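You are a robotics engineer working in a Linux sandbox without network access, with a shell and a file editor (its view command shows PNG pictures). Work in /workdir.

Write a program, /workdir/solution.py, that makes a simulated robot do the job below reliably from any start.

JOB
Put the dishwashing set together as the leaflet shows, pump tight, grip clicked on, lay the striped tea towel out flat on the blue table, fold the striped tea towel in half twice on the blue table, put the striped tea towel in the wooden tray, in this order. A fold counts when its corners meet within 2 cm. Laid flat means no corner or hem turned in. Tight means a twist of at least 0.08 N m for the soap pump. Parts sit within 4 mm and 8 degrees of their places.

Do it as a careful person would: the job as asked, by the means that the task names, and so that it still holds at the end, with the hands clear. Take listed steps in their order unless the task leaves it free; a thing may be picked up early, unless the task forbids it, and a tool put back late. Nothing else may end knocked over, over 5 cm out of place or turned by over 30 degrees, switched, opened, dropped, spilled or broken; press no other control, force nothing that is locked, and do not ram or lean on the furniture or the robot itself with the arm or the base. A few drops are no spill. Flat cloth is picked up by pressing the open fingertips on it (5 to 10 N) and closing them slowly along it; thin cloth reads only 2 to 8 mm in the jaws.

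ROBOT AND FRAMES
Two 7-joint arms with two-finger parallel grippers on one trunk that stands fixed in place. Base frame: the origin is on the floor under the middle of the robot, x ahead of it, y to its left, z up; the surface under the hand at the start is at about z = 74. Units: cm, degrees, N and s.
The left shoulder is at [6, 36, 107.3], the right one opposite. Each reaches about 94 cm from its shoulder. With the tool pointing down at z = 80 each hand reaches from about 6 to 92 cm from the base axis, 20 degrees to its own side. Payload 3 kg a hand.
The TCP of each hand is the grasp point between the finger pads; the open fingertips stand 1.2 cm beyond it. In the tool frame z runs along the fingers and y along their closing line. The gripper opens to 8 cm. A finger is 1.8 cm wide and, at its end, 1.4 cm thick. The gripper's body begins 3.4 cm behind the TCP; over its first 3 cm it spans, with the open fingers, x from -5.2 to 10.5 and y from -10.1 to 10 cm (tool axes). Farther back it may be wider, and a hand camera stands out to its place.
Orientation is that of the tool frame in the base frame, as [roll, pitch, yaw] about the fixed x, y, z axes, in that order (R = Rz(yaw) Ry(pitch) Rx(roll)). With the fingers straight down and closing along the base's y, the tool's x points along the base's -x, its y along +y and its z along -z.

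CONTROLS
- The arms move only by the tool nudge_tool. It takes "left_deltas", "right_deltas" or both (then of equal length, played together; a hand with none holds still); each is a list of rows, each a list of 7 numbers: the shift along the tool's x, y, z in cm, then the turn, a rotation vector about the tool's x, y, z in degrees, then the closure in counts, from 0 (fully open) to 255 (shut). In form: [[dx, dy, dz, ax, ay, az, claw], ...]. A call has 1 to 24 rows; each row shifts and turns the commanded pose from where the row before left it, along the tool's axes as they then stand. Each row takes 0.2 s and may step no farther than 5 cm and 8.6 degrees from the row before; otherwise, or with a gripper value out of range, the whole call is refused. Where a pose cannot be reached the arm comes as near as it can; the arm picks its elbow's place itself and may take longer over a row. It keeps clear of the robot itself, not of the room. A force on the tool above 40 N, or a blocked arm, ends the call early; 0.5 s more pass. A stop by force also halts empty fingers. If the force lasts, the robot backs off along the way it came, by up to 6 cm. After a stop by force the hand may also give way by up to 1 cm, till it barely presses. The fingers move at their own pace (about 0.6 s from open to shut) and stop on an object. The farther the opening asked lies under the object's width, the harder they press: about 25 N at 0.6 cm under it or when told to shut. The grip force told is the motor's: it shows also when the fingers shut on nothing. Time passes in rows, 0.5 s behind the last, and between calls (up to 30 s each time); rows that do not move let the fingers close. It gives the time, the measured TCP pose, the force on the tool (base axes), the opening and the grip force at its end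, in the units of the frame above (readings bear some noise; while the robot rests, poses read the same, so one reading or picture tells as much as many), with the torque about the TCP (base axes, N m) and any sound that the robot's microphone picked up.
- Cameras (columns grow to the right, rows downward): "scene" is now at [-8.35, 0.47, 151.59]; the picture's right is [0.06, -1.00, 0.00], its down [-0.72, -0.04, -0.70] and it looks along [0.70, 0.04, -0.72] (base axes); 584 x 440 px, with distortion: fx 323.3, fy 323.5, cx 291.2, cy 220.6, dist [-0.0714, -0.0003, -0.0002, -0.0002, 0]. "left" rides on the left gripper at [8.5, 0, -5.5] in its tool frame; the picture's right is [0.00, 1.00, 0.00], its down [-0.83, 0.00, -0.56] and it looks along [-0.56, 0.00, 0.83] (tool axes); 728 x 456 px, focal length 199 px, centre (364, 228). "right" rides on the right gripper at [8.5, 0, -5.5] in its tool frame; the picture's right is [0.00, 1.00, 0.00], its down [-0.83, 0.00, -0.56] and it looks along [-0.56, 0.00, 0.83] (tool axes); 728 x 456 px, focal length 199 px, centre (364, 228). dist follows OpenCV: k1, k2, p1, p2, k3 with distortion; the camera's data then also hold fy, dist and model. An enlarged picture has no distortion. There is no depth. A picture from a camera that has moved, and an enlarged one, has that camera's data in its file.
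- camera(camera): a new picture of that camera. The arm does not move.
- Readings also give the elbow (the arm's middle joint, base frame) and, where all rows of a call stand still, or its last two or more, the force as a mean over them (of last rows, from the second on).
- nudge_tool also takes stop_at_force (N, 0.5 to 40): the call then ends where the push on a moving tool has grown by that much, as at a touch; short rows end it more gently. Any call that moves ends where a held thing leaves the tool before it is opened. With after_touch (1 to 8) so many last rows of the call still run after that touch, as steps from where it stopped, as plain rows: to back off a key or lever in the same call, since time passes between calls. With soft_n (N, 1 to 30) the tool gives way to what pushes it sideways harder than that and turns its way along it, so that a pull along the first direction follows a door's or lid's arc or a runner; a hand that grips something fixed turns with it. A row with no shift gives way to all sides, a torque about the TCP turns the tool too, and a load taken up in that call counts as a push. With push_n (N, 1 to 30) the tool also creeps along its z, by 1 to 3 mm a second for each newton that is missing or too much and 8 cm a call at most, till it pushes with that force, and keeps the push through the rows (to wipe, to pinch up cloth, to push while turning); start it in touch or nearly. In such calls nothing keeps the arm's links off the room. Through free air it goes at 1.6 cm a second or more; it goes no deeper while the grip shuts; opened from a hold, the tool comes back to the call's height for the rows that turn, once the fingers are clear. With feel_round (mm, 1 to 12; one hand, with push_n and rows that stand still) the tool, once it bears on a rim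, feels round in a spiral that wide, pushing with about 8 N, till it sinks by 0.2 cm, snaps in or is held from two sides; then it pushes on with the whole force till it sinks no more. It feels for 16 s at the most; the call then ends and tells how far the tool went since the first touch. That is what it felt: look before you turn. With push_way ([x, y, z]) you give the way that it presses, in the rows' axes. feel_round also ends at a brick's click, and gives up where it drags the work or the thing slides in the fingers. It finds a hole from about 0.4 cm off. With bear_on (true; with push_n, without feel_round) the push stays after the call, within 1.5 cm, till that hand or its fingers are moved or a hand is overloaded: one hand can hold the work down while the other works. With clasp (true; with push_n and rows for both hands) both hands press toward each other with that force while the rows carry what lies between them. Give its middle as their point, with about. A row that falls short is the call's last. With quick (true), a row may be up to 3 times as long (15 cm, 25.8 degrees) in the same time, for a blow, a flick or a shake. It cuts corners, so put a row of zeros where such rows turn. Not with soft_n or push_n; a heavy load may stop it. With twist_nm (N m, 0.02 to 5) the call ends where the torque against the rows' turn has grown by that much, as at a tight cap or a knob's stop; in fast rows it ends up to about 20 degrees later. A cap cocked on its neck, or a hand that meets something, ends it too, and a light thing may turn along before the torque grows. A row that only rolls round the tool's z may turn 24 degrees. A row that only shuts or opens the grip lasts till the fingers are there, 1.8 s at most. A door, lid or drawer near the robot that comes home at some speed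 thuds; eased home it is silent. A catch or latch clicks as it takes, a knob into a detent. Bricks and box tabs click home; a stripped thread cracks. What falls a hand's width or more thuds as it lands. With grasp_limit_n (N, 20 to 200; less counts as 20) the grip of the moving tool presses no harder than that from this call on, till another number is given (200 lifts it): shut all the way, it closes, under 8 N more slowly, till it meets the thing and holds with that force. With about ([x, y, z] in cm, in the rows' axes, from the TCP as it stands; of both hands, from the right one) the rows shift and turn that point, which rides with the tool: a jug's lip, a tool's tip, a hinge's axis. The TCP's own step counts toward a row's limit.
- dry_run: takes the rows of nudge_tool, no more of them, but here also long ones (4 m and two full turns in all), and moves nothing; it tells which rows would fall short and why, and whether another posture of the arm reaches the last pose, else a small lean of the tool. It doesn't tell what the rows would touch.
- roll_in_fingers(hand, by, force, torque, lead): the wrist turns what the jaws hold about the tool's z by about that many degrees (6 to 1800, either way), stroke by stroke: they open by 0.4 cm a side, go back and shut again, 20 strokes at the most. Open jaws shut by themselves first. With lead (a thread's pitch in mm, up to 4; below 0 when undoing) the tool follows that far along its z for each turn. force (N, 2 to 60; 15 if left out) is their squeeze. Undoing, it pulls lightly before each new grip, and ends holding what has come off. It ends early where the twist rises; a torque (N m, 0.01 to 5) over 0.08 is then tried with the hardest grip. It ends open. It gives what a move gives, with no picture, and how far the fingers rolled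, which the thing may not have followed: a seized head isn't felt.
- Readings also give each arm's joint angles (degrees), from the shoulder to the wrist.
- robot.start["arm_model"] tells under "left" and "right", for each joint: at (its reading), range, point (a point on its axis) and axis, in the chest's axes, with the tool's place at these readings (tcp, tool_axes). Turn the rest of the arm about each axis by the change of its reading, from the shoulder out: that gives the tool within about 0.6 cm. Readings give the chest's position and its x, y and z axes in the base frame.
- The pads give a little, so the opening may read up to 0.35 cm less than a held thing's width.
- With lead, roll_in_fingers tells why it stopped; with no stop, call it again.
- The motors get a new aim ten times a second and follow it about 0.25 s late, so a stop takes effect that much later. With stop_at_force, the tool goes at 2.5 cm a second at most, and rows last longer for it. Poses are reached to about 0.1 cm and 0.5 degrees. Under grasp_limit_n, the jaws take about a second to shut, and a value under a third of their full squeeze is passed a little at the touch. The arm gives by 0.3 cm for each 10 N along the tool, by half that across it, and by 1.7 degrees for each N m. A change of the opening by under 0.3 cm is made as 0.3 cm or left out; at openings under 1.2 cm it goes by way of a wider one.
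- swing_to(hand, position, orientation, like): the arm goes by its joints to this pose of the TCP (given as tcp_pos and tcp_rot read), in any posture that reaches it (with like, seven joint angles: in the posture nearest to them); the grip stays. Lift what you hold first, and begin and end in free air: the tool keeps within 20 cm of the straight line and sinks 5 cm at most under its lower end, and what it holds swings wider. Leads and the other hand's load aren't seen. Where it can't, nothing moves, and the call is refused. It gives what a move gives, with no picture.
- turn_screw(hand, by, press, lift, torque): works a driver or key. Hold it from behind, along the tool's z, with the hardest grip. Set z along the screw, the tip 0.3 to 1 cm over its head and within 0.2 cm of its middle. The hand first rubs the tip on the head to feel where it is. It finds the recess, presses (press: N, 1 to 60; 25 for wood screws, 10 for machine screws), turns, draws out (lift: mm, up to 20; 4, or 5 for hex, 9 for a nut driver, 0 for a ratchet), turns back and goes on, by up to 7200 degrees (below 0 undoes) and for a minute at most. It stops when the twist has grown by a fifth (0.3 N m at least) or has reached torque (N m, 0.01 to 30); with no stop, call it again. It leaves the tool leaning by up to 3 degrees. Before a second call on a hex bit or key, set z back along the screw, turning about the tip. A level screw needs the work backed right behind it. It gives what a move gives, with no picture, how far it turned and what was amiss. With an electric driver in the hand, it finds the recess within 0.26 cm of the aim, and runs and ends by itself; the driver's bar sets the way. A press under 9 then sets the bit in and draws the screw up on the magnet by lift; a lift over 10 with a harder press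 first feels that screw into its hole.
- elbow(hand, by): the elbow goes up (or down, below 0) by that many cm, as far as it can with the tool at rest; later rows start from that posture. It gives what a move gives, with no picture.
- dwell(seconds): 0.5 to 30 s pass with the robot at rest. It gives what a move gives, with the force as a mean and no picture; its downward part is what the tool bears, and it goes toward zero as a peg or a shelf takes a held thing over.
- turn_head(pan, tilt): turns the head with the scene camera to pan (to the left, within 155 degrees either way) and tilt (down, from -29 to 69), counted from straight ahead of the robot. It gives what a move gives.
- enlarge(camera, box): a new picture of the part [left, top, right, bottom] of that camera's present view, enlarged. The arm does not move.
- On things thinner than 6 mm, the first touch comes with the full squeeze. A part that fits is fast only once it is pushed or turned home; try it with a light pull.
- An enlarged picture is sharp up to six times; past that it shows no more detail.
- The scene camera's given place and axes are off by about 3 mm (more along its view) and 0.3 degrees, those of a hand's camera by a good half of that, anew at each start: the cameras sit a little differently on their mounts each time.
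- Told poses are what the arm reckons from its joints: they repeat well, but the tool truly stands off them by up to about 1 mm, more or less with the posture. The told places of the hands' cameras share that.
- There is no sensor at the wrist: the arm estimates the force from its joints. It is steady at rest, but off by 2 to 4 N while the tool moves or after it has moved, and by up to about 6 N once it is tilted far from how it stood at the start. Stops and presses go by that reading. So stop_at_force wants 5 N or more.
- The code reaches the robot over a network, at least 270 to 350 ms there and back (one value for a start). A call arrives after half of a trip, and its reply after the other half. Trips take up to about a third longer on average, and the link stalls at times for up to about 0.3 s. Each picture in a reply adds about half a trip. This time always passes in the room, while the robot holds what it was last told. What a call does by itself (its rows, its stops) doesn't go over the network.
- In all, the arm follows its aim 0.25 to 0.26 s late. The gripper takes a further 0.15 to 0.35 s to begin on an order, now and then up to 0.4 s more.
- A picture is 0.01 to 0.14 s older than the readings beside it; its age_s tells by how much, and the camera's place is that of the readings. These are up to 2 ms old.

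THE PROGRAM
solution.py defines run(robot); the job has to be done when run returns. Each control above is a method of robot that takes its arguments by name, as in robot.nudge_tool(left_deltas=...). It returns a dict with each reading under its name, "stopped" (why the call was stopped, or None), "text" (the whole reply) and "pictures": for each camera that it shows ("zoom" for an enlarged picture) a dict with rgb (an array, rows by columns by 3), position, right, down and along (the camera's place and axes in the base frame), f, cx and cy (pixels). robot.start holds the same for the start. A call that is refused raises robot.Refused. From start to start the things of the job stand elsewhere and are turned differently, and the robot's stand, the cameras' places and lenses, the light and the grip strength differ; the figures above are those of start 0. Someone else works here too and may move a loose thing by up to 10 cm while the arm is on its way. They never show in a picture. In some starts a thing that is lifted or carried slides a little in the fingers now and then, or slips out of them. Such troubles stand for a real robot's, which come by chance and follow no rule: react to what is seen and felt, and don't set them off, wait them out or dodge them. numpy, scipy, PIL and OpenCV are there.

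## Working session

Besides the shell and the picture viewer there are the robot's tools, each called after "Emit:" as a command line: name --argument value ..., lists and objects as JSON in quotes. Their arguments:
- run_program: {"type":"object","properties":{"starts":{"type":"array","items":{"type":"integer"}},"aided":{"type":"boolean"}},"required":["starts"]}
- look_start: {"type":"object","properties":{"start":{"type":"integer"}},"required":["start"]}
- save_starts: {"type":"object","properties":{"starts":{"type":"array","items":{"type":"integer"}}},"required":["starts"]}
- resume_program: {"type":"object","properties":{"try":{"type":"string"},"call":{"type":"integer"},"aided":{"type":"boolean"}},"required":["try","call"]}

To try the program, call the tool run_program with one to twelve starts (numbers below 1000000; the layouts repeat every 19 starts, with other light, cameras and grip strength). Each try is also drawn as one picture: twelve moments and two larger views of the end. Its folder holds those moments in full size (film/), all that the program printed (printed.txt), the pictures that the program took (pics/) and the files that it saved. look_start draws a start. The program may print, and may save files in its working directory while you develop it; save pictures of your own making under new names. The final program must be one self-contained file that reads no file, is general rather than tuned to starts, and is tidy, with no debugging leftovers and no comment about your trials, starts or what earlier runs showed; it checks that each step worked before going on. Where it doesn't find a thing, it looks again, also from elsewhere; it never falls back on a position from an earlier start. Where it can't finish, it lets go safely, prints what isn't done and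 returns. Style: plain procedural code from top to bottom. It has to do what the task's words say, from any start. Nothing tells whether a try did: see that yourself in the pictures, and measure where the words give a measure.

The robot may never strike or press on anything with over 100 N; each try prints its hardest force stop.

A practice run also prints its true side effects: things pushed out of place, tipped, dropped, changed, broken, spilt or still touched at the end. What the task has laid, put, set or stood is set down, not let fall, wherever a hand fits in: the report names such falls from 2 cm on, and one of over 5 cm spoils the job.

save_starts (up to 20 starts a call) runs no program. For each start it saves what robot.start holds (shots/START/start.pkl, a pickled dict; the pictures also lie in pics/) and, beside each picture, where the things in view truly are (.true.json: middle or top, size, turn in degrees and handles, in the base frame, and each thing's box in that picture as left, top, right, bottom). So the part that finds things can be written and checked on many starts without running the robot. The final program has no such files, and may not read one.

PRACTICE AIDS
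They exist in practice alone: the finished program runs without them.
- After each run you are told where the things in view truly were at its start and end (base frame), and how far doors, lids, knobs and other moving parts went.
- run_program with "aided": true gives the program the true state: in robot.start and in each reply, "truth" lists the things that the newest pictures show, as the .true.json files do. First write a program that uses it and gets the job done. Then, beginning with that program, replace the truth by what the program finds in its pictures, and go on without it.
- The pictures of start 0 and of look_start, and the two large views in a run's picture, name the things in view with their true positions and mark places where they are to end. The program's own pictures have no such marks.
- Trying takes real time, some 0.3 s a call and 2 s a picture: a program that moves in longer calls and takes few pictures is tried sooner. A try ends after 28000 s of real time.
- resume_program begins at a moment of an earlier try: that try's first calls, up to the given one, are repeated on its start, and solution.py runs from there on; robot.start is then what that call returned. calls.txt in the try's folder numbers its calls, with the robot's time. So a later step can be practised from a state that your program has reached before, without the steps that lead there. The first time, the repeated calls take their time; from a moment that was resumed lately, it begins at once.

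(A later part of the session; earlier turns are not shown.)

```bash
cd /workdir && cat src/j_spread.py; cat src/d_motion.py
```

```text
# ---------------------------------------------------------------- handling cloth

INSET = 1.2
HALF_FINGER = 0.7
CORNER_PINCH = 5.0
TOUCHING = TABLE + 1.3
OTHER = {"left": "right", "right": "left"}
INWARD = {"left": -90.0, "right": 90.0}

# A pinch: the tool's pose and the opening as the fingertips touch, and how far the hand slides along its y while
# they close. At an edge it slides so that the inner finger stands still and the outer one draws the hem in.
Pinch = namedtuple("Pinch", "pose width slide camera_out")
holding = {}


def spot(depth, width, height=0.0):
    """The place so far behind the table's front edge, to the left of the tray's rim, and over the fingertips' touch."""
    return np.array([world["table"][0][0] + depth, world["tray rim"] + width, TOUCHING + height])


def in_range(hand, pose):
    return 23 < arm_stretch(hand, pose) < 68


def leaning(hand, pose):
    """The pose, leaning from or to the shoulder as little as the arm needs to get there."""
    axis = np.cross([*unit(pose[:2, 3] - SHOULDERS[hand]), 0], [0, 0, 1])
    poses = [shift(*pose[:3, 3]) @ turn(*lean * axis) @ shift(*-pose[:3, 3]) @ pose for lean in sorted(range(-30, 72, 2), key=abs)]
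    return next((pose for pose in poses if in_range(hand, pose)), poses[-1])


def reaching(hand, position, yaw):
    """The pose with the fingers down and that yaw, as nearly as the arm can."""
    twist = wrist_turn(hand, pointing_down(position, yaw))
    return leaning(hand, pointing_down(position, yaw + np.clip(twist, -135, 135) - twist))


def hand_points(pose):
    shares = np.indices((5, 9, 4)).reshape(3, -1).T / [4, 8, 3]
    return apply(pose, np.concatenate([low + shares * np.subtract(high, low) for low, high in HAND_BOXES]))


def plan_pinch(hand, centre, closing, camera_side, width, slide=0.0, other=None, best_tilt=0.0):
    """A pinch about the centre with the fingers closing, and the hand sliding, that way; or None.

    The camera goes to its side if the wrist allows. The hand tilts as far as it has to for reach and for room.
    """
    points = obstacles() if other is None else np.r_[obstacles(), hand_points(other)]
    points = points[points[:, 2] > TABLE + 0.8]
    sides = sorted((1, -1), key=lambda side: side * (closing[1] * camera_side[0] - closing[0] * camera_side[1]))
    for side in sides:
        for tilt in sorted(range(-18, 40, 3), key=lambda tilt: abs(tilt - best_tilt)):
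            pose = pointing_down([*centre, TOUCHING], heading(side * closing) - 90, tilt)
            pose[:2, 3] -= 1.2 * pose[:2, 2]
            stops = pose, raised(pose, 5), pose @ shift(y=side * slide)
            if (abs(wrist_turn(hand, pose)) < 142 and all(in_range(hand, stop) for stop in stops)
                    and min(clearance(stop, HAND_BOXES, points) for stop in stops) > 1
                    and clearance(pose, finger_boxes(0, width), points) > 0.2):
                return Pinch(pose, width, side * slide, side == sides[0])
    return None


def pinch_at_edge(hand, outer, inward, camera_side, width, other=None):
    """The pinch in which the outer fingertip starts at that place and draws the cloth inward; or None."""
    return plan_pinch(hand, outer + (width / 2 + HALF_FINGER) * inward, inward, camera_side, width, width / 2, other)


def pinch_at_tip(hand, chart, tip, other=None):
    """The pinch that takes the towel by this tip, with both fingertips on cloth; or None."""
    if tip.score > CORNER_LIKE:
        outer, inward, away = tip.place + INSET * (tip.long + tip.short), tip.short, -tip.long
    else:
        deep = chart.origin + CELL * np.argwhere(ndimage.binary_erosion(chart.cloth, iterations=int(1.8 / CELL)))
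        distances = np.linalg.norm(deep - tip.place, axis=1)
        outer = deep[distances.argmin()]
        inward, away = unit(deep[distances < distances.min() + 7].mean(0) - outer), SHOULDERS[hand] - outer
    return pinch_at_edge(hand, outer, inward, away, CORNER_PINCH, other)


def move_both(goals, step=4.0, **options):
    """Moves the hands together, each to its goal. Gives why they stopped early, or None."""
    count = max(len(between(hand, tool(hand), goal, step)) for hand, goal in goals.items())
    return play({hand: between(hand, tool(hand), goal, count=count) for hand, goal in goals.items()}, **options)


def press_along(shifts, widths, force):
    """Presses on the cloth while each hand moves by its shift, in the tool's axes, and the fingers go through the widths.

    Gives why that stopped early, or None.
    """
    rows = {hand + "_deltas": [[*map(float, np.divide(offset, len(widths))), 0, 0, 0, claw_for(width)] for width in widths]
            for hand, offset in shifts.items()}
    state["claw"].update(dict.fromkeys(shifts, claw_for(widths[-1])))
    return command("nudge_tool", **rows, push_n=force, grasp_limit_n=200)["stopped"]


def press_on(poses, width, force):
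    """Brings the fingertips, that far apart, down on the cloth till they press with the force."""
    for hand, pose in poses.items():
        state["claw"][hand] = claw_for(width)
        travel(hand, raised(pose, 7))
    move_both({hand: raised(pose, 2) for hand, pose in poses.items()}, step=2.0)
    move_both({hand: raised(pose, 0.2) for hand, pose in poses.items()}, step=0.6, stop_at_force=6)
    for _ in range(3):
        press_along(dict.fromkeys(poses, (0, 0, 0)), [width] * 4, force)
        if min(state["reading"][hand + "_contact_force"][2] for hand in poses) > force - 2.5:
            break
    note("pressed", *poses)


def take_hold(pinches):
    """Presses the open fingertips on the cloth, closes them along it and lifts it a little.

    A pinch that has caught too little is smoothed out and made anew.
    """
    if not all(pinches.values()):
        raise Setback("the hands cannot get at the towel")
    holding.update(pinches)
    hands, width = list(pinches), max(pinch.width for pinch in pinches.values())
    for force in (8, 10, 10):
        for hand, pinch in pinches.items():
            note("take", hand, fmt(pose_numbers(hand, pinch.pose), 1), pinch.slide, width)
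        press_on({hand: pinch.pose for hand, pinch in pinches.items()}, width, force)
        if press_along({hand: (0, pinch.slide, 0) for hand, pinch in pinches.items()}, np.linspace(width, 0, 9)[1:], force):
            press_along(dict.fromkeys(pinches, (0, 0, 0)), [0] * 3, force)
        note("pinch", *pinches)
        pinches = {hand: pinch for hand, pinch in pinches.items() if opening(hand) < 0.15}
        if not pinches:
            return carry_cloth({hand: raised(tool(hand), 3) for hand in hands}, step=1.5)
        press_along({hand: (0, -0.8 * pinch.slide, 0) for hand, pinch in pinches.items()}, np.linspace(0, 0.8 * width, 6)[1:], 5)
        move_both({hand: raised(tool(hand), 4) for hand in pinches})
    raise Setback("the fingers got no good hold of the towel")


def carry_cloth(goals, step=4.0, **options):
    stopped = move_both(goals, step, **options)
    if any(opening(hand) < 0.1 for hand in goals) or (stopped and not options):
        raise Setback(f"the towel slipped or was held fast: {stopped}")


def yaw_of(hand):
    return pose_numbers(hand, tool(hand))[3]


def lifted(hand, height):
    return reaching(hand, tool(hand)[:3, 3] + [0, 0, height], yaw_of(hand))


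def release(*hands, wipe=(0, 0)):
    """Opens the fingers, moves them on by the wipe so that what they held falls that way, and lifts the hands."""
    for hand in hands:
        del holding[hand]
        state["claw"][hand] = claw_for(max(opening(hand), 3.5))
    play({hand: [tool(hand)] * 3 for hand in hands})
    if np.any(wipe):
        move_both({hand: shift(*wipe) @ tool(hand) for hand in hands}, step=1.0)
    move_both({hand: raised(tool(hand), 4) for hand in hands}, step=2.0)
    move_both({hand: lifted(hand, 8) for hand in hands})


def stand_back(hand):
    """Parks the hand, and untwists its arm."""
    pose = PARKED[hand]
    if np.linalg.norm(tool(hand)[:3, 3] - pose[:3, 3]) > 2:
        move(hand, lifted(hand, max(100 - tool(hand)[2, 3], 0)), pose)
    if abs(state["reading"][hand + "_joint angles"][2]) > 15:
        command("swing_to", hand=hand, position=pose[:3, 3].tolist(), like=UNTWISTED,
                orientation=Rotation.from_matrix(pose[:3, :3]).as_euler("xyz", degrees=True).tolist())


def see_towel(hand="left", height=0.2):
    """Looks down on the towel with that hand: the left over the towel's place, the right over the tray; then elsewhere."""
    places = [("left", spot(17, 24)), ("right", spot(20, -11)), ("left", spot(17, 55)), ("right", spot(38, 10))]
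    for hand, (x, y, _) in sorted(places, key=lambda place: place is not places[hand == "right"]):
        if hand in holding:
            continue
        if OTHER[hand] not in holding:
            stand_back(OTHER[hand])
        travel(hand, overhead(hand, x, y, 34))
        view = look(hand, [x, y, TABLE], 25)
        view["blockers"] += [(dict(solids=[box(*zip(*corners)) for corners in HAND_BOXES + finger_boxes(0, 1)]), tool(OTHER[hand]))]
        chart = chart_of(view, height)
        if chart.cloth.sum() * CELL ** 2 > 80:
            tips = tips_of(chart)
            note("chart", view, chart, tips)
            return chart, tips
    raise Setback("the towel was not seen")


# ---------------------------------------------------------------- laying the towel out

LEFT = LENGTH + 2.5
HANGING = WIDTH - INSET - HALF_FINGER - CORNER_PINCH


def string_out():
    """Lets the towel hang from the right hand, then draws it along the table, so that its lowest corner trails."""
    carry_cloth({"right": lifted("right", 28)})
    for width, height in ((38, 54), (38, 50), (16, 30), (-12, 8)):
        carry_cloth({"right": reaching("right", spot(16, width, height), 60)}, step=3.0)


def side_by_side(depth, height, span):
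    """The poses in which the hands hold the towel up along the table, the left one over its left edge."""
    poses = {}
    for hand, width in (("left", LEFT - INSET), ("right", LEFT - INSET - span)):
        yaw = INWARD[hand] if holding[hand].camera_out else -INWARD[hand]
        poses[hand] = reaching(hand, spot(depth, width, height), yaw)
    return poses


def stretch():
    """Lifts the towel by both pinches and draws it taut. Gives the span between the hands."""
    span = max(np.linalg.norm(tool("left")[:2, 3] - tool("right")[:2, 3]) - 4, 24)
    carry_cloth({hand: lifted(hand, 8) for hand in holding})
    carry_cloth(side_by_side(16, 38, span))
    carry_cloth(side_by_side(16, 38, np.hypot(LENGTH, WIDTH)), stop_at_force=6)
    span = np.linalg.norm(tool("left")[:3, 3] - tool("right")[:3, 3]) - 0.7
    note("span", span)
    carry_cloth(side_by_side(16, 38, span))
    return span


def lay_down(span, end):
    """Lays the hanging towel down by drawing it across the table, till the hands are at that depth."""
    way = np.sign(end - 16)
    carry_cloth(side_by_side(16 - 14 * way, HANGING + 2, span))
    carry_cloth(side_by_side(16 + 11 * way, 4.5, span), step=2.5)
    carry_cloth(side_by_side(end, 4 + 0.7 * way, span), step=1.5)


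def spread(span):
    """Lays the towel, held by a long edge, out flat.

    The held hem would end up tucked under. So it is let go past the table's front edge, where it falls open,
    and the towel is then drawn back under the fingertips.
    """
    lay_down(span, -0.5)
    release("left", "right")
    ends = {hand: plan_pinch(hand, spot(30, LEFT - width)[:2], np.array([0, 1]), np.array([-1, 0]), 6)
            for hand, width in (("left", 7), ("right", LENGTH - 7))}
    if not all(ends.values()):
        raise Setback("the hands have no room to draw the towel back")
    press_on({hand: shift(x=-12) @ end.pose for hand, end in ends.items()}, 6, 6)
    press_along({hand: 12 * end.pose[0, :3] for hand, end in ends.items()}, [6] * 15, 6)
    move_both({hand: raised(tool(hand), 8) for hand in ends}, step=2.0)


def take_first(hand, chart, tips):
    """Pinches the first of the tips that the hand can get at. Gives that tip."""
    other = tool(OTHER[hand]) if OTHER[hand] in holding else None
    for tip in tips:
        pinch = pinch_at_tip(hand, chart, tip, other)
        if pinch:
            note("tip", fmt(tip.place, 1), "%.2f" % tip.score)
            if other is None:
                stand_back(OTHER[hand])
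            take_hold({hand: pinch})
            return tip
    raise Setback(f"the {hand} hand cannot get at the towel")


def lay_by_edge(chart, tips):
    """If a long edge lies open from corner to corner, lays the towel anew by it. Gives whether one did."""
    edges = [(left, right) for left in tips for right in tips if left.place[1] > right.place[1] + 20 and left.yellow == right.yellow
             and leads_to(chart, left, right.place) and leads_to(chart, right, left.place)]
    for left, right in sorted(edges, key=lambda edge: -edge[0].score - edge[1].score):
        pinches = {"left": pinch_at_tip("left", chart, left), "right": pinch_at_tip("right", chart, right)}
        if all(pinches.values()):
            take_hold(pinches)
            spread(stretch())
            return True
    return False


def open_out(chart, tips):
    """Takes a corner, finds the other end of its long edge, and lays the towel out by both."""
    first = take_first("right", chart, sorted(tips, key=lambda tip: -tip.score - 0.004 * tip.place[1]))
    single = first.score > 0.7 and opening("right") < 0.36
    string_out()
    way = -np.sign(np.linalg.det([first.long, first.short]))
    for attempt in range(3 if single else 0):
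        chart, tips = see_towel()
        held = tool("right")[:2, 3]
        ends = sorted((tip for tip in tips if np.linalg.norm(tip.place - held) > 24),
                      key=lambda tip: -np.linalg.norm(tip.place - held) - 8 * tip.score - 50 * leads_to(chart, tip, held))
        take_first("left", chart, ends)
        span = stretch()
        if LENGTH - 6 < span < LENGTH - 0.5:
            return spread(span)
        lay_down(span, 16 + 12 * way * (-1) ** attempt)
        release("left")
    release("right")
# ---------------------------------------------------------------- moving the arms

SHOULDERS = {"left": np.array([6.0, 36.0]), "right": np.array([6.0, -36.0])}
SHOULDER_HEIGHT = 107.3
EASY_YAW = {"left": -45.0, "right": 45.0}
state = {"robot": None, "reading": None, "claw": {"left": 0, "right": 0}, "heard": "", "hold": None}


class Setback(Exception):
    """A step did not work as it should."""


def command(name, **arguments):
    try:
        reply = getattr(state["robot"], name)(**arguments)
    except state["robot"].Refused as refusal:
        raise Setback(f"a move was refused: {refusal}") from None
    if "left_tcp_pos" in reply:
        state["reading"] = reply
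        state["heard"] += "".join(line for line in reply["text"].splitlines() if line.startswith("heard"))
    return reply


def tool(hand):
    frame = shift(*state["reading"][hand + "_tcp_pos"])
    frame[:3, :3] = Rotation.from_euler("xyz", state["reading"][hand + "_tcp_rot"], degrees=True).as_matrix()
    return frame


def opening(hand):
    return state["reading"][hand + "_grip_width"]


def raised(frame, height):
    return shift(z=height) @ frame


def wrist_turn(hand, frame):
    """How far the pose's yaw lies from the middle of the wrist's range."""
    return wrap(heading(frame[:3, 1]) - 90 - heading(frame[:2, 3] - SHOULDERS[hand]) - EASY_YAW[hand])


def arm_stretch(hand, frame):
    """How far the wrist is from the shoulder at this pose. The arm manages about 21 to 71 cm."""
    x, y, z = apply(inverse(frame), [*SHOULDERS[hand], SHOULDER_HEIGHT])
    return np.hypot(np.hypot(x, y) - 8.8, z + 20.7)


def pose_numbers(hand, frame):
    """The position, yaw, tilt and side tilt of a pose, with the yaw counted within the wrist's range."""
    yaw, tilt, side = Rotation.from_matrix((frame @ turn(y=180))[:3, :3]).as_euler("ZYX", degrees=True)
    middle = heading(frame[:2, 3] - SHOULDERS[hand]) + EASY_YAW[hand]
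    return np.r_[frame[:3, 3], middle + wrap(yaw - middle), tilt, -side]


def between(hand, start, goal, step=4.5, count=None):
    """Evenly spaced poses after start, up to goal."""
    first, last = pose_numbers(hand, start), pose_numbers(hand, goal)
    change = last - first
    count = count or int(max(np.linalg.norm(change[:3]) / step, np.abs(change[3:]).sum() / 8)) + 1
    return [pointing_down(numbers[:3], *numbers[3:]) for numbers in np.linspace(first, last, count + 1)[1:]]


def through(hand, goals, step=4.5):
    """Poses from the present one through all the goals."""
    stops = [tool(hand), *goals]
    return [pose for start, goal in zip(stops, stops[1:]) for pose in between(hand, start, goal, step)]


def rows_for(hand, poses):
    steps = [inverse(start) @ goal for start, goal in zip([tool(hand), *poses], poses)]
    return [[*map(float, step[:3, 3]), *map(float, rotation_vector(step)), state["claw"][hand]] for step in steps]


def play(paths, **options):
    """Sends each hand along its poses. Gives why it stopped early, or None."""
    for first in range(0, len(next(iter(paths.values()))), 24):
        rows = {hand + "_deltas": rows_for(hand, poses[first:first + 24]) for hand, poses in paths.items()}
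        for row, *_ in rows.values():
            row[:6] = (row[:6] / np.max([1, np.linalg.norm(row[:3]) / 4.9, np.linalg.norm(row[3:6]) / 8.5])).tolist()
        stopped = command("nudge_tool", **rows, **options)["stopped"]
        if stopped:
            return stopped
    return None


def move(hand, *goals, step=4.5, **options):
    return play({hand: through(hand, goals, step)}, **options)


def claw_for(width):
    return int(round(np.clip(255 * (1 - width / 8), 0, 255)))


def set_fingers(hand, width, **options):
    state["claw"][hand] = claw_for(width)
    command("nudge_tool", **{hand + "_deltas": [[0, 0, 0, 0, 0, 0, state["claw"][hand]]]}, **options)
    return opening(hand)


def trial_shortfall(stops):
    """By how much the hands would miss their way if they went through the stops together."""
    paths = {hand: [tool(hand)] for hand in stops[0]}
    for goals in stops:
        for hand, goal in goals.items():
            paths[hand] += between(hand, paths[hand][-1], goal, count=24 // len(stops))
    reply = state["robot"].dry_run(**{hand + "_deltas": rows_for(hand, poses[1:]) for hand, poses in paths.items()})["text"]
    note("trial", reply.replace("\n", " | ")[:300])
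    return sum(map(float, re.findall(r"short by ([\d.]+) cm", reply)))
```

```bash
cd /workdir && cat dev/aid.py dev/towel.py dev/x.py dev/e12.py
```

```text
NAMES={'stoneware organizer':'organizer','drain insert':'insert','amber soap bottle':'bottle','brush cup':'cup','dish soap cake':'cake','pot brush head':'brush head','pot brush grip':'brush grip','pump stand':'stand'}
def tr(name): return [t for t in state['reading']['truth'] if t['name']==name]
def brief(t): return (t['centre'],t['yaw'],t['tilt'])
def show(tag,h='left'):
    r=state['reading']; n=pose_numbers(h,tool(h))
    print(tag,'t',r['t'],np.round(n,2).tolist(),'F',r[h+'_contact_force'],'T',r[h+'_ft_torque'],'w',r[h+'_grip_width'],r[h+'_gripper_force'],r['stopped'] or '',[l for l in r['text'].split('\n') if 'sound' in l or 'heard' in l or 'felt' in l] or '')
def joints(h='left'): return state['reading'][h+'_joint angles']
def zoom_box(c,P,rad,W,H):
    u,v=project(c,P); z=(np.array(P)-c['position'])@c['along']
    hh=min(max(c['f']*rad/z,H/12),H/2); hw=hh*W/H
    u=np.clip(u,hw,W-hw); v=np.clip(v,hh,H-hh)
    return [int(b) for b in (u-hw,v-hh,u+hw,v+hh)]
def zoom_hand(h,P,rad):
    T=tool(h); R=T[:3,:3]
    c=dict(position=apply(T,[8.5,0,-5.5]),right=R@[0,1,0],down=R@[-.827,0,-.562],along=R@[-.562,0,.827],f=198.9,cx=364,cy=228)
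    return state['robot'].enlarge(camera=h,box=zoom_box(c,P,rad,728,456))['pictures']['zoom']
def zoom_scene(P,rad):
    c={k:np.array(v) for k,v in state['scene'].items() if k in('position','right','down','along','f','cx','cy')}
    return state['robot'].enlarge(camera='scene',box=zoom_box(c,P,rad,584,440))['pictures']['zoom']
def aided_world():
    W=world['things']; W.clear(); pads=[]
    for t in state['reading']['truth']:
        if t['name'] in NAMES: W[NAMES[t['name']]]=shift(*t['centre'][:2],t['foot_top_z'][0])@turn(z=t['yaw'])
        if t['name']=='scouring pad': pads.append(shift(*t['centre'][:2],t['foot_top_z'][0])@turn(z=t['yaw']))
        if t['name']=='leaflet':
            F=shift(*t['centre'][:2],74)@turn(z=t['yaw'])
            world['fixed']=apply(F,[[a,-9.65+s*.4,s] for a in np.arange(-21,21.1,1.) for s in np.arange(0,26.6,1.)])
        if t['name']=='striped tea towel':
            c=np.array(t['corners'])[:,:2]; m=c.mean(0)
            world['towel']=np.array([[*(m+(a+(b-a)*s-m)*k),74+h] for a,b in zip(c,np.roll(c,1,0)) for s in np.linspace(0,1,12) for k,h in ((1,1),(1,3),(.7,5),(.3,7))])
    if len(pads)==2: W['pink pad'],W['blue pad']=pads
    for t in tr('soap pump'): state['pump']=t
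def begin(robot):
    state['robot']=robot; state['reading']=robot.start
    if 'scene' in robot.start.get('pictures',{}): state['scene']=robot.start['pictures']['scene']
    for h in ('left','right'):
        state['claw'][h]=claw_for(opening(h)) if robot.start[h+'_gripper_force']<5 else 255
TRUE={v:k for k,v in NAMES.items()}; TRUE.update({'pink pad':'scouring pad','blue pad':'scouring pad','pump':'soap pump','tray':'wooden tray'})
VERB={'find':0,'recheck':0,'plan':0,'grip':0,'above':0}
def truth_of(name,frame):
    c=middle_of(name,frame); T=[t for t in state['reading'].get('truth',[]) if t['name']==TRUE.get(name) and 'centre' in t]
    return (min(T,key=lambda t:np.linalg.norm(c-t['centre'])),c) if T else (None,c)
def err(name,frame):
    if frame is None: return 'none'
    t,c=truth_of(name,frame)
    if t is None: return '@'+fmt(c)
    e=c-t['centre']; s='e'+fmt(e@tool('left')[:3,:3])
    if name in('organizer','insert','pink pad','blue pad'): s+=' y%.1f'%wrap(heading(frame[:,0])-t['yaw'],360 if name=='organizer' else 180)
    if t['tilt']>1 : s+=' tilt%d/%d'%(t['tilt'],np.degrees(np.arccos(np.clip(frame[2,2],-1,1))))
    return s
def fmt(a,n=2): return '['+' '.join('%.*f'%(n,x) for x in np.ravel(a))+']'
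LOG=open('log.txt','w')
def say(*a):
    LOG.write('%6.1f '%state['reading']['t']+' '.join(str(x) for x in a)+'\n'); LOG.flush()
def sounds():
    r=state['reading']; return {k:v for k,v in r.items() if 'sound' in k or 'heard' in k or 'felt' in k or 'feel' in k} or ''
def note(kind,*a):
    r=state['reading']
    if kind in('find','recheck','target'): say(kind,a[0],'%.2f'%a[1],err(a[0],a[2]))
    elif kind=='calibrate': say(kind,fmt(a[0][2:]),fmt(a[1],3))
    elif kind=='plan': say(kind,a[0],'%.2f'%a[1],*[fmt(pose_numbers('left',p),0) for p in a[2:]])
    elif kind=='verify': say(kind,a[0],'%.2f'%a[1],err(a[0],a[2]),'off',fmt(a[3]),'lean %.2f %.0f'%a[4:])
    elif kind=='grip': say(kind,a[0],opening('left'),r['left_gripper_force'],'q',fmt(joints(),0))
    elif kind=='held':
        name,kept,score,d=a; H=tool('left'); say(kind,name,'w',opening('left'),'kin',err(name,H@state['held']),'%.2f %.2f slide %.2f'%(kept,score,d))
    elif kind in('above','lowered','seated','feel'):
        t,_=truth_of(a[0],world['things'][a[0]] if kind=='seated' else tool('left')@state['held']); o=tr('stoneware organizer'); rel=''
        if t and o: rel=fmt(apply(inverse(shift(*o[0]['centre'][:2],74)@turn(z=o[0]['yaw'])),t['centre']))+' yaw %d tilt %d'%(t['yaw']-o[0]['yaw'],t['tilt'])
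        say(kind,a[0],*['%.2f'%x for x in a[1:]],rel,'F',r['left_contact_force'],(r['stopped'] or '')[:50])
    else: say(kind,*a)
_command=command
def command(name,**k):
    r=_command(name,**k)
    extra=[l for l in r.get('text','').split('\n') if any(w in l for w in('sound','heard','click','thud','crack','left the','short'))]
    if extra or (r.get('stopped') and 'stop_at_force' not in k): say('   !',name,(r.get('stopped') or '')[:130],[e[:150] for e in extra if not e.startswith('stopped')])
    return r
import time
def tow():
    t=tr('striped tea towel')
    return (' '.join(fmt(c,1) for c in t[0]['own_corners'])+' open %s top %s'%(t[0]['lies_open'],t[0]['top_z'])) if t else ''
NCH=[0]
def drawchart(view,ch,tips,half=(22,34),s=8):
    P=cloth_points(ch); c=(P.min(0)+P.max(0))/2
    G=floor_grid((c[0]-half[0],c[0]+half[0]),(c[1]-half[1],c[1]+half[1]),1/s)[::-1,::-1][:2*half[0]*s,:2*half[1]*s]+[0,0,.2]
    im=sample(view['rgb'][:,:,::-1].copy(),project(view,G),cv2.BORDER_CONSTANT)
    px=lambda p:(int((c[1]-p[1]+half[1])*s),int((c[0]-p[0]+half[0])*s))
    for p in rim_points(ch)[::2]: cv2.circle(im,px(p),0,(255,0,0),-1)
    for t in tips:
        if t.score<.25: cv2.circle(im,px(t.place),3,(120,0,120),-1); continue
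        col=(0,0,255) if t.score>CORNER_LIKE else (120,0,120)
        cv2.line(im,px(t.place),px(t.place+4*t.long),col,2); cv2.line(im,px(t.place),px(t.place+2*t.short),col,1)
        cv2.putText(im,'%d%s'%(100*t.score,'WY'[t.yellow]),px(t.place),0,.55,(0,0,0),2,cv2.LINE_AA)
    for t in tr('striped tea towel'):
        for k,q in enumerate(t['own_corners']): cv2.putText(im,str(k),(px(q)[0]-5,px(q)[1]+5),0,.55,(0,255,0),2)
    cv2.putText(im,'#%d t%d'%(NCH[0],state['reading']['t']),(3,16),0,.55,(255,255,255),1)
    cv2.imwrite('chart%02d.jpg'%NCH[0],im); NCH[0]+=1
_note=note
def note(kind,*a):
    if kind=='chart':
        say('chart #%d'%NCH[0],'area %.2f'%(a[1].cloth.sum()*CELL**2/LENGTH/WIDTH),tow()); drawchart(*a[:3])
    elif kind=='pressed': say(kind,*['%s z%.2f F%.1f'%(h[0],tool(h)[2,3],state['reading'][h+'_contact_force'][2]) for h in a])
    elif kind=='pinch': say(kind,*[opening(h) for h in a],tow())
    elif kind=='span': say(kind,'%.1f'%a[0],state['reading']['left_contact_force'],state['reading']['right_contact_force'],tow())
    else: _note(kind,*a)
def true_world(T):
    t=[t.get('centre') or t['top'] for t in T if t['name'] in('tray','wooden tray')][0]; W=world['things']; W.clear()
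    world['table']=(t[0]-20.1,t[0]+39.9),(t[1]-23,t[1]+97); W['tray']=shift(t[0],t[1],74); world['tray rim']=t[1]+11
    for t in T:
        if t['name']=='leaflet': W['leaflet']=shift(*t['centre'][:2],74)@turn(z=t['yaw']+90)@shift(x=-9.65)
        if t['name']=='pump stand': W['stand']=shift(*t['centre'][:2],74)@turn(z=t['yaw'])
def fresh_lenses():
    P={c:state['robot'].camera(camera=c) for c in('scene','left','right')}
    state['reading']=dict(state['reading'],pictures={c:P[c]['pictures'][c] for c in P}); learn_lenses()
    return [t for c in P for t in P[c]['truth']]
def clear_table():
    """dev only: throws the parts off to the left"""
    play({hand: between(hand, tool(hand), PARKED[hand], count=24) for hand in PARKED})
    T=state['robot'].camera(camera='scene')['truth']; true_world(T); ty=world['things']['tray'][1,3]; f=world['table'][0][0]
    L=[t for t in T if t['name'] in TRUE.values() and t['name'] not in('wooden tray','pump stand') and (t['centre'][1]-ty<68 or 'organ' in t['name'])]
    for t in sorted(L,key=lambda t:-t['centre'][2]):
        c=np.array(t['centre']); yaw=t['yaw']; z=max(2*c[2]-74-1.8,75.5)
        if 'organ' in t['name']: c[:2]+=2.1*turn(z=yaw)[:2,0]; yaw+=90; z=76.6
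        if 'pad' in t['name']: z=78
        if 'pump' in t['name']: z=76
        yaw=wrap(yaw+45,180)-45
        state['claw']['left']=claw_for(4 if 'organ' in t['name'] else 7.5)
        move('left',reaching('left',np.r_[c[:2],96],yaw),reaching('left',np.r_[c[:2],z],yaw)); set_fingers('left',0)
        move('left',reaching('left',np.r_[c[:2],96],yaw),reaching('left',np.array([max(f-8,22),ty+112,96]),-20)); set_fingers('left',8)
def clear_parts():
    """dev only: throws the loose parts off to the left and pretends they are seated"""
    ty=world['things']['tray'][1,3]; f=world['table'][0][0]
    park('left'); T=state['robot'].camera(camera='scene')['truth']
    for n in SEATS:
        t=truth_of(n,world['things'][n])[0] if 0 else None
    L=[t for t in T if t['name'] in TRUE.values() and t['name'] not in('wooden tray','pump stand','stoneware organizer') and t['centre'][1]-ty<70]
    for t in sorted(L,key=lambda t:-t['centre'][2]):
        c=np.array(t['centre']); yaw=t['yaw']; z=max(2*c[2]-74-1.8,75.5)
        if 'pad' in t['name']: z=78
        if 'pump' in t['name']: z=76
        yaw=wrap(yaw+45,180)-45
        state['claw']['left']=claw_for(7.5)
        try:
            move('left',reaching('left',np.r_[c[:2],96],yaw),reaching('left',np.r_[c[:2],z],yaw)); set_fingers('left',0)
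            move('left',reaching('left',np.r_[c[:2],96],yaw),reaching('left',np.array([max(f-8,22),ty+112,96]),-20)); set_fingers('left',8)
        except Setback as e: say('clear',e)
    for n in SEATS: world['things'][n]=seat_of(n)
NS=[0]
def snap(tag=''):
    c=np.mean([tool(h)[:3,3] for h in holding],axis=0) if holding else spot(17,22)
    c[2]=74+(c[2]-74)*.45
    v=look('scene',c,26 if len(holding)!=1 else 22); im=cv2.resize(v['rgb'][:,:,::-1],(400,300),interpolation=cv2.INTER_AREA)
    cv2.putText(im,'s%d t%d %s'%(NS[0],state['reading']['t'],tag),(3,16),0,.55,(0,0,255),2); cv2.imwrite('snap%03d.jpg'%NS[0],im); NS[0]+=1
_carry=carry_cloth
import sys
def carry_cloth(goals,step=4.0,**o):
    if state['reading']['t']>LIMIT[0]: raise TimeoutError
    _carry(goals,step,**o); who=sys._getframe(1).f_code.co_name
    miss=[np.linalg.norm(tool(h)[:3,3]-g[:3,3]) for h,g in goals.items()]
    if max(miss)>1 and not o: say('  miss',who,fmt(miss,1))
    if who in SNAP and step<=2.0 or (who=="lay_down" and "lay_down" in SNAP and step==2.5): snap(who); say("  at",*[fmt(tool(h)[:3,3],1) for h in goals],tow(),'q',*[fmt(joints(h)[:3],0) for h in goals])
_release=release
def release(*h,**k):
    _release(*h,**k); say('released',h,k,tow())
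LIMIT=[1e9]
SNAP=['drape','lay_down']
_see=see_towel
def see_towel(*a,**k):
    if state['reading']['t']>LIMIT[0]: raise TimeoutError
    return _see(*a,**k)
import traceback
def setup(robot,error):
    begin(robot); true_world(fresh_lenses()); lenses['left']['error']=np.array(error)
    say('table',world['table'],'leaflet',fmt(world['things']['leaflet'][:2,3],1) if 'leaflet' in world['things'] else None,tow())
def own(): return np.array(tr('striped tea towel')[0]['own_corners'])[:,:2]
def st(tag,*hands):
    r=state['reading']; say(tag,*['%s z%.2f F%s w%.2f'%(h[0],tool(h)[2,3],fmt(r[h+'_contact_force'],1),opening(h)) for h in hands],tow())
def shot(tag='',c=None,r=30):
    if c is None: c=np.r_[own().mean(0),75]
    v=look('scene',c,r); im=cv2.resize(v['rgb'][:,:,::-1],(400,300),interpolation=cv2.INTER_AREA)
    cv2.putText(im,'s%d t%d %s'%(NS[0],state['reading']['t'],tag),(3,16),0,.55,(0,0,255),2); cv2.imwrite('snap%03d.jpg'%NS[0],im); NS[0]+=1
def touch(poses,width,force,n=6):
    for h,p in poses.items(): state['claw'][h]=claw_for(width)
    for h,p in poses.items():
        if np.linalg.norm(tool(h)[:3,3]-raised(p,6)[:3,3])>1: travel(h,raised(p,6))
    move_both({h:raised(p,0.8) for h,p in poses.items()},step=1.5)
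    command('nudge_tool',**{h+'_deltas':[[0,0,0,0,0,0,state['claw'][h]]]*n for h in poses},push_n=force); st('pressed',*poses)
def drag(points,way,force=5,width=6):
    poses={h:plan_pinch(h,np.array(p,float),np.array([0,1.]),np.array([-1.,0])).pose for h,p in points.items()}
    touch(poses,width,force); n=int(np.linalg.norm(way)/0.8)+1
    command('nudge_tool',**{h+'_deltas':[[*map(float,poses[h][:3,:3].T@np.r_[way,0]/n),0,0,0,state['claw'][h]]]*n for h in poses},push_n=force); st('dragged',*poses)
    move_both({h:raised(tool(h),6) for h in poses},step=2); st('up',*poses)
def shut(slides,width,force,n):
    command('nudge_tool',**{h+'_deltas':[[0,float(s/n),0,0,0,0,claw_for(w)] for w in np.linspace(width,0,n+1)[1:]] for h,s in slides.items()},push_n=force,grasp_limit_n=200)
    for h in slides: state['claw'][h]=255
    st('shut',*slides)
def go(goals,step=2.5):
    s=move_both(goals,step); st('go'+(' STOP '+s[:40] if s else ''),*goals)
def wipe_off(hands,way,width=4,length=6):
    for h in hands: state['claw'][h]=claw_for(width)
    go({h:shift(*(np.array(way)*length),0)@tool(h) for h in hands},1.0)
    go({h:raised(tool(h),8) for h in hands})
def step(f,*a):
    try: f(*a)
    except Exception: say('ERR',traceback.format_exc()[-700:])
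def fold1(width=8):
    c=own(); right=c[c[:,1]<c[:,1].mean()].mean(0); left=c[c[:,1]>c[:,1].mean()].mean(0); e=unit(left-right); n=np.array([e[1],-e[0]])
    P={'left':plan_pinch('left',left-1.5*e,n,e).pose,'right':plan_pinch('right',right+1.5*e,n,-e).pose}
    touch(P,width,7); shut({h:0 for h in P},width,7,10); shot('shut')
    mid=(left+right)/2; end=np.array([world['table'][0][0]+22,mid[1]])
    at=lambda back,h:{k:shift(*(end-back*n-mid),h)@p for k,p in P.items()}
    go({h:raised(p,16) for h,p in P.items()}); shot('up')
    go(at(19,15)); go(at(4,2.5),2); shot('low'); go(at(0,1.0),1.5)
    wipe_off(P,n); shot('fold1'); see_towel(); say(tr('striped tea towel'))
def fold2(width=8):
    c=np.array(tr('striped tea towel')[0]['corners'])[:,:2]; mid=c.mean(0); o=own()
    e=unit(o[o[:,1]>mid[1]].mean(0)-o[o[:,1]<mid[1]].mean(0)); mid+=e*((o.mean(0)-mid)@e)
    stand_back('left'); p=plan_pinch('right',mid,e,np.array([-1.,0])).pose
    touch({'right':p},width,7); shut({'right':0},width,7,10); shot('shut',r=20)
    go({'right':raised(p,12)}); shot('half',np.r_[mid,82],20)
    go({'right':raised(p,24)}); shot('up',np.r_[mid,86],18)
    at=lambda back,h:{'right':shift(*(-e*(12-back)),h)@p}
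    go(at(27,22)); go(at(4,2.5),2); shot('low',np.r_[mid,76],18); go(at(0,1.3),1.5)
    wipe_off(['right'],-e); shot('fold2',np.r_[mid,75],18); see_towel(); say(tr('striped tea towel'))
def run(robot):
    begin(robot)
    try:
        survey(); persist(shift_organizer,PARTITION)
    except Setback as e: say('GAVE UP',e)
    say('organizer',err('organizer',world['things']['organizer']),fmt(world['things']['organizer'][:2,3]-spot(0,-11)[:2],1))
    clear_parts(); say('cleared'); t0=state['reading']['t']; LIMIT[0]=t0+650
    try:
        try: corners=lay_flat()
        except Setback as e:
            say('NOT FLAT',e); corners=oblong(see_towel()[0])
        say('FLAT',tr('striped tea towel'))
        corners=fold_twice(corners); say('FOLDED',tr('striped tea towel'))
        put_in_tray(corners); say('IN TRAY',tr('striped tea towel'))
    except (Setback,TimeoutError) as e:
        say('GAVE UP',repr(e))
        if holding: release(*holding)
    park('left','right')
```

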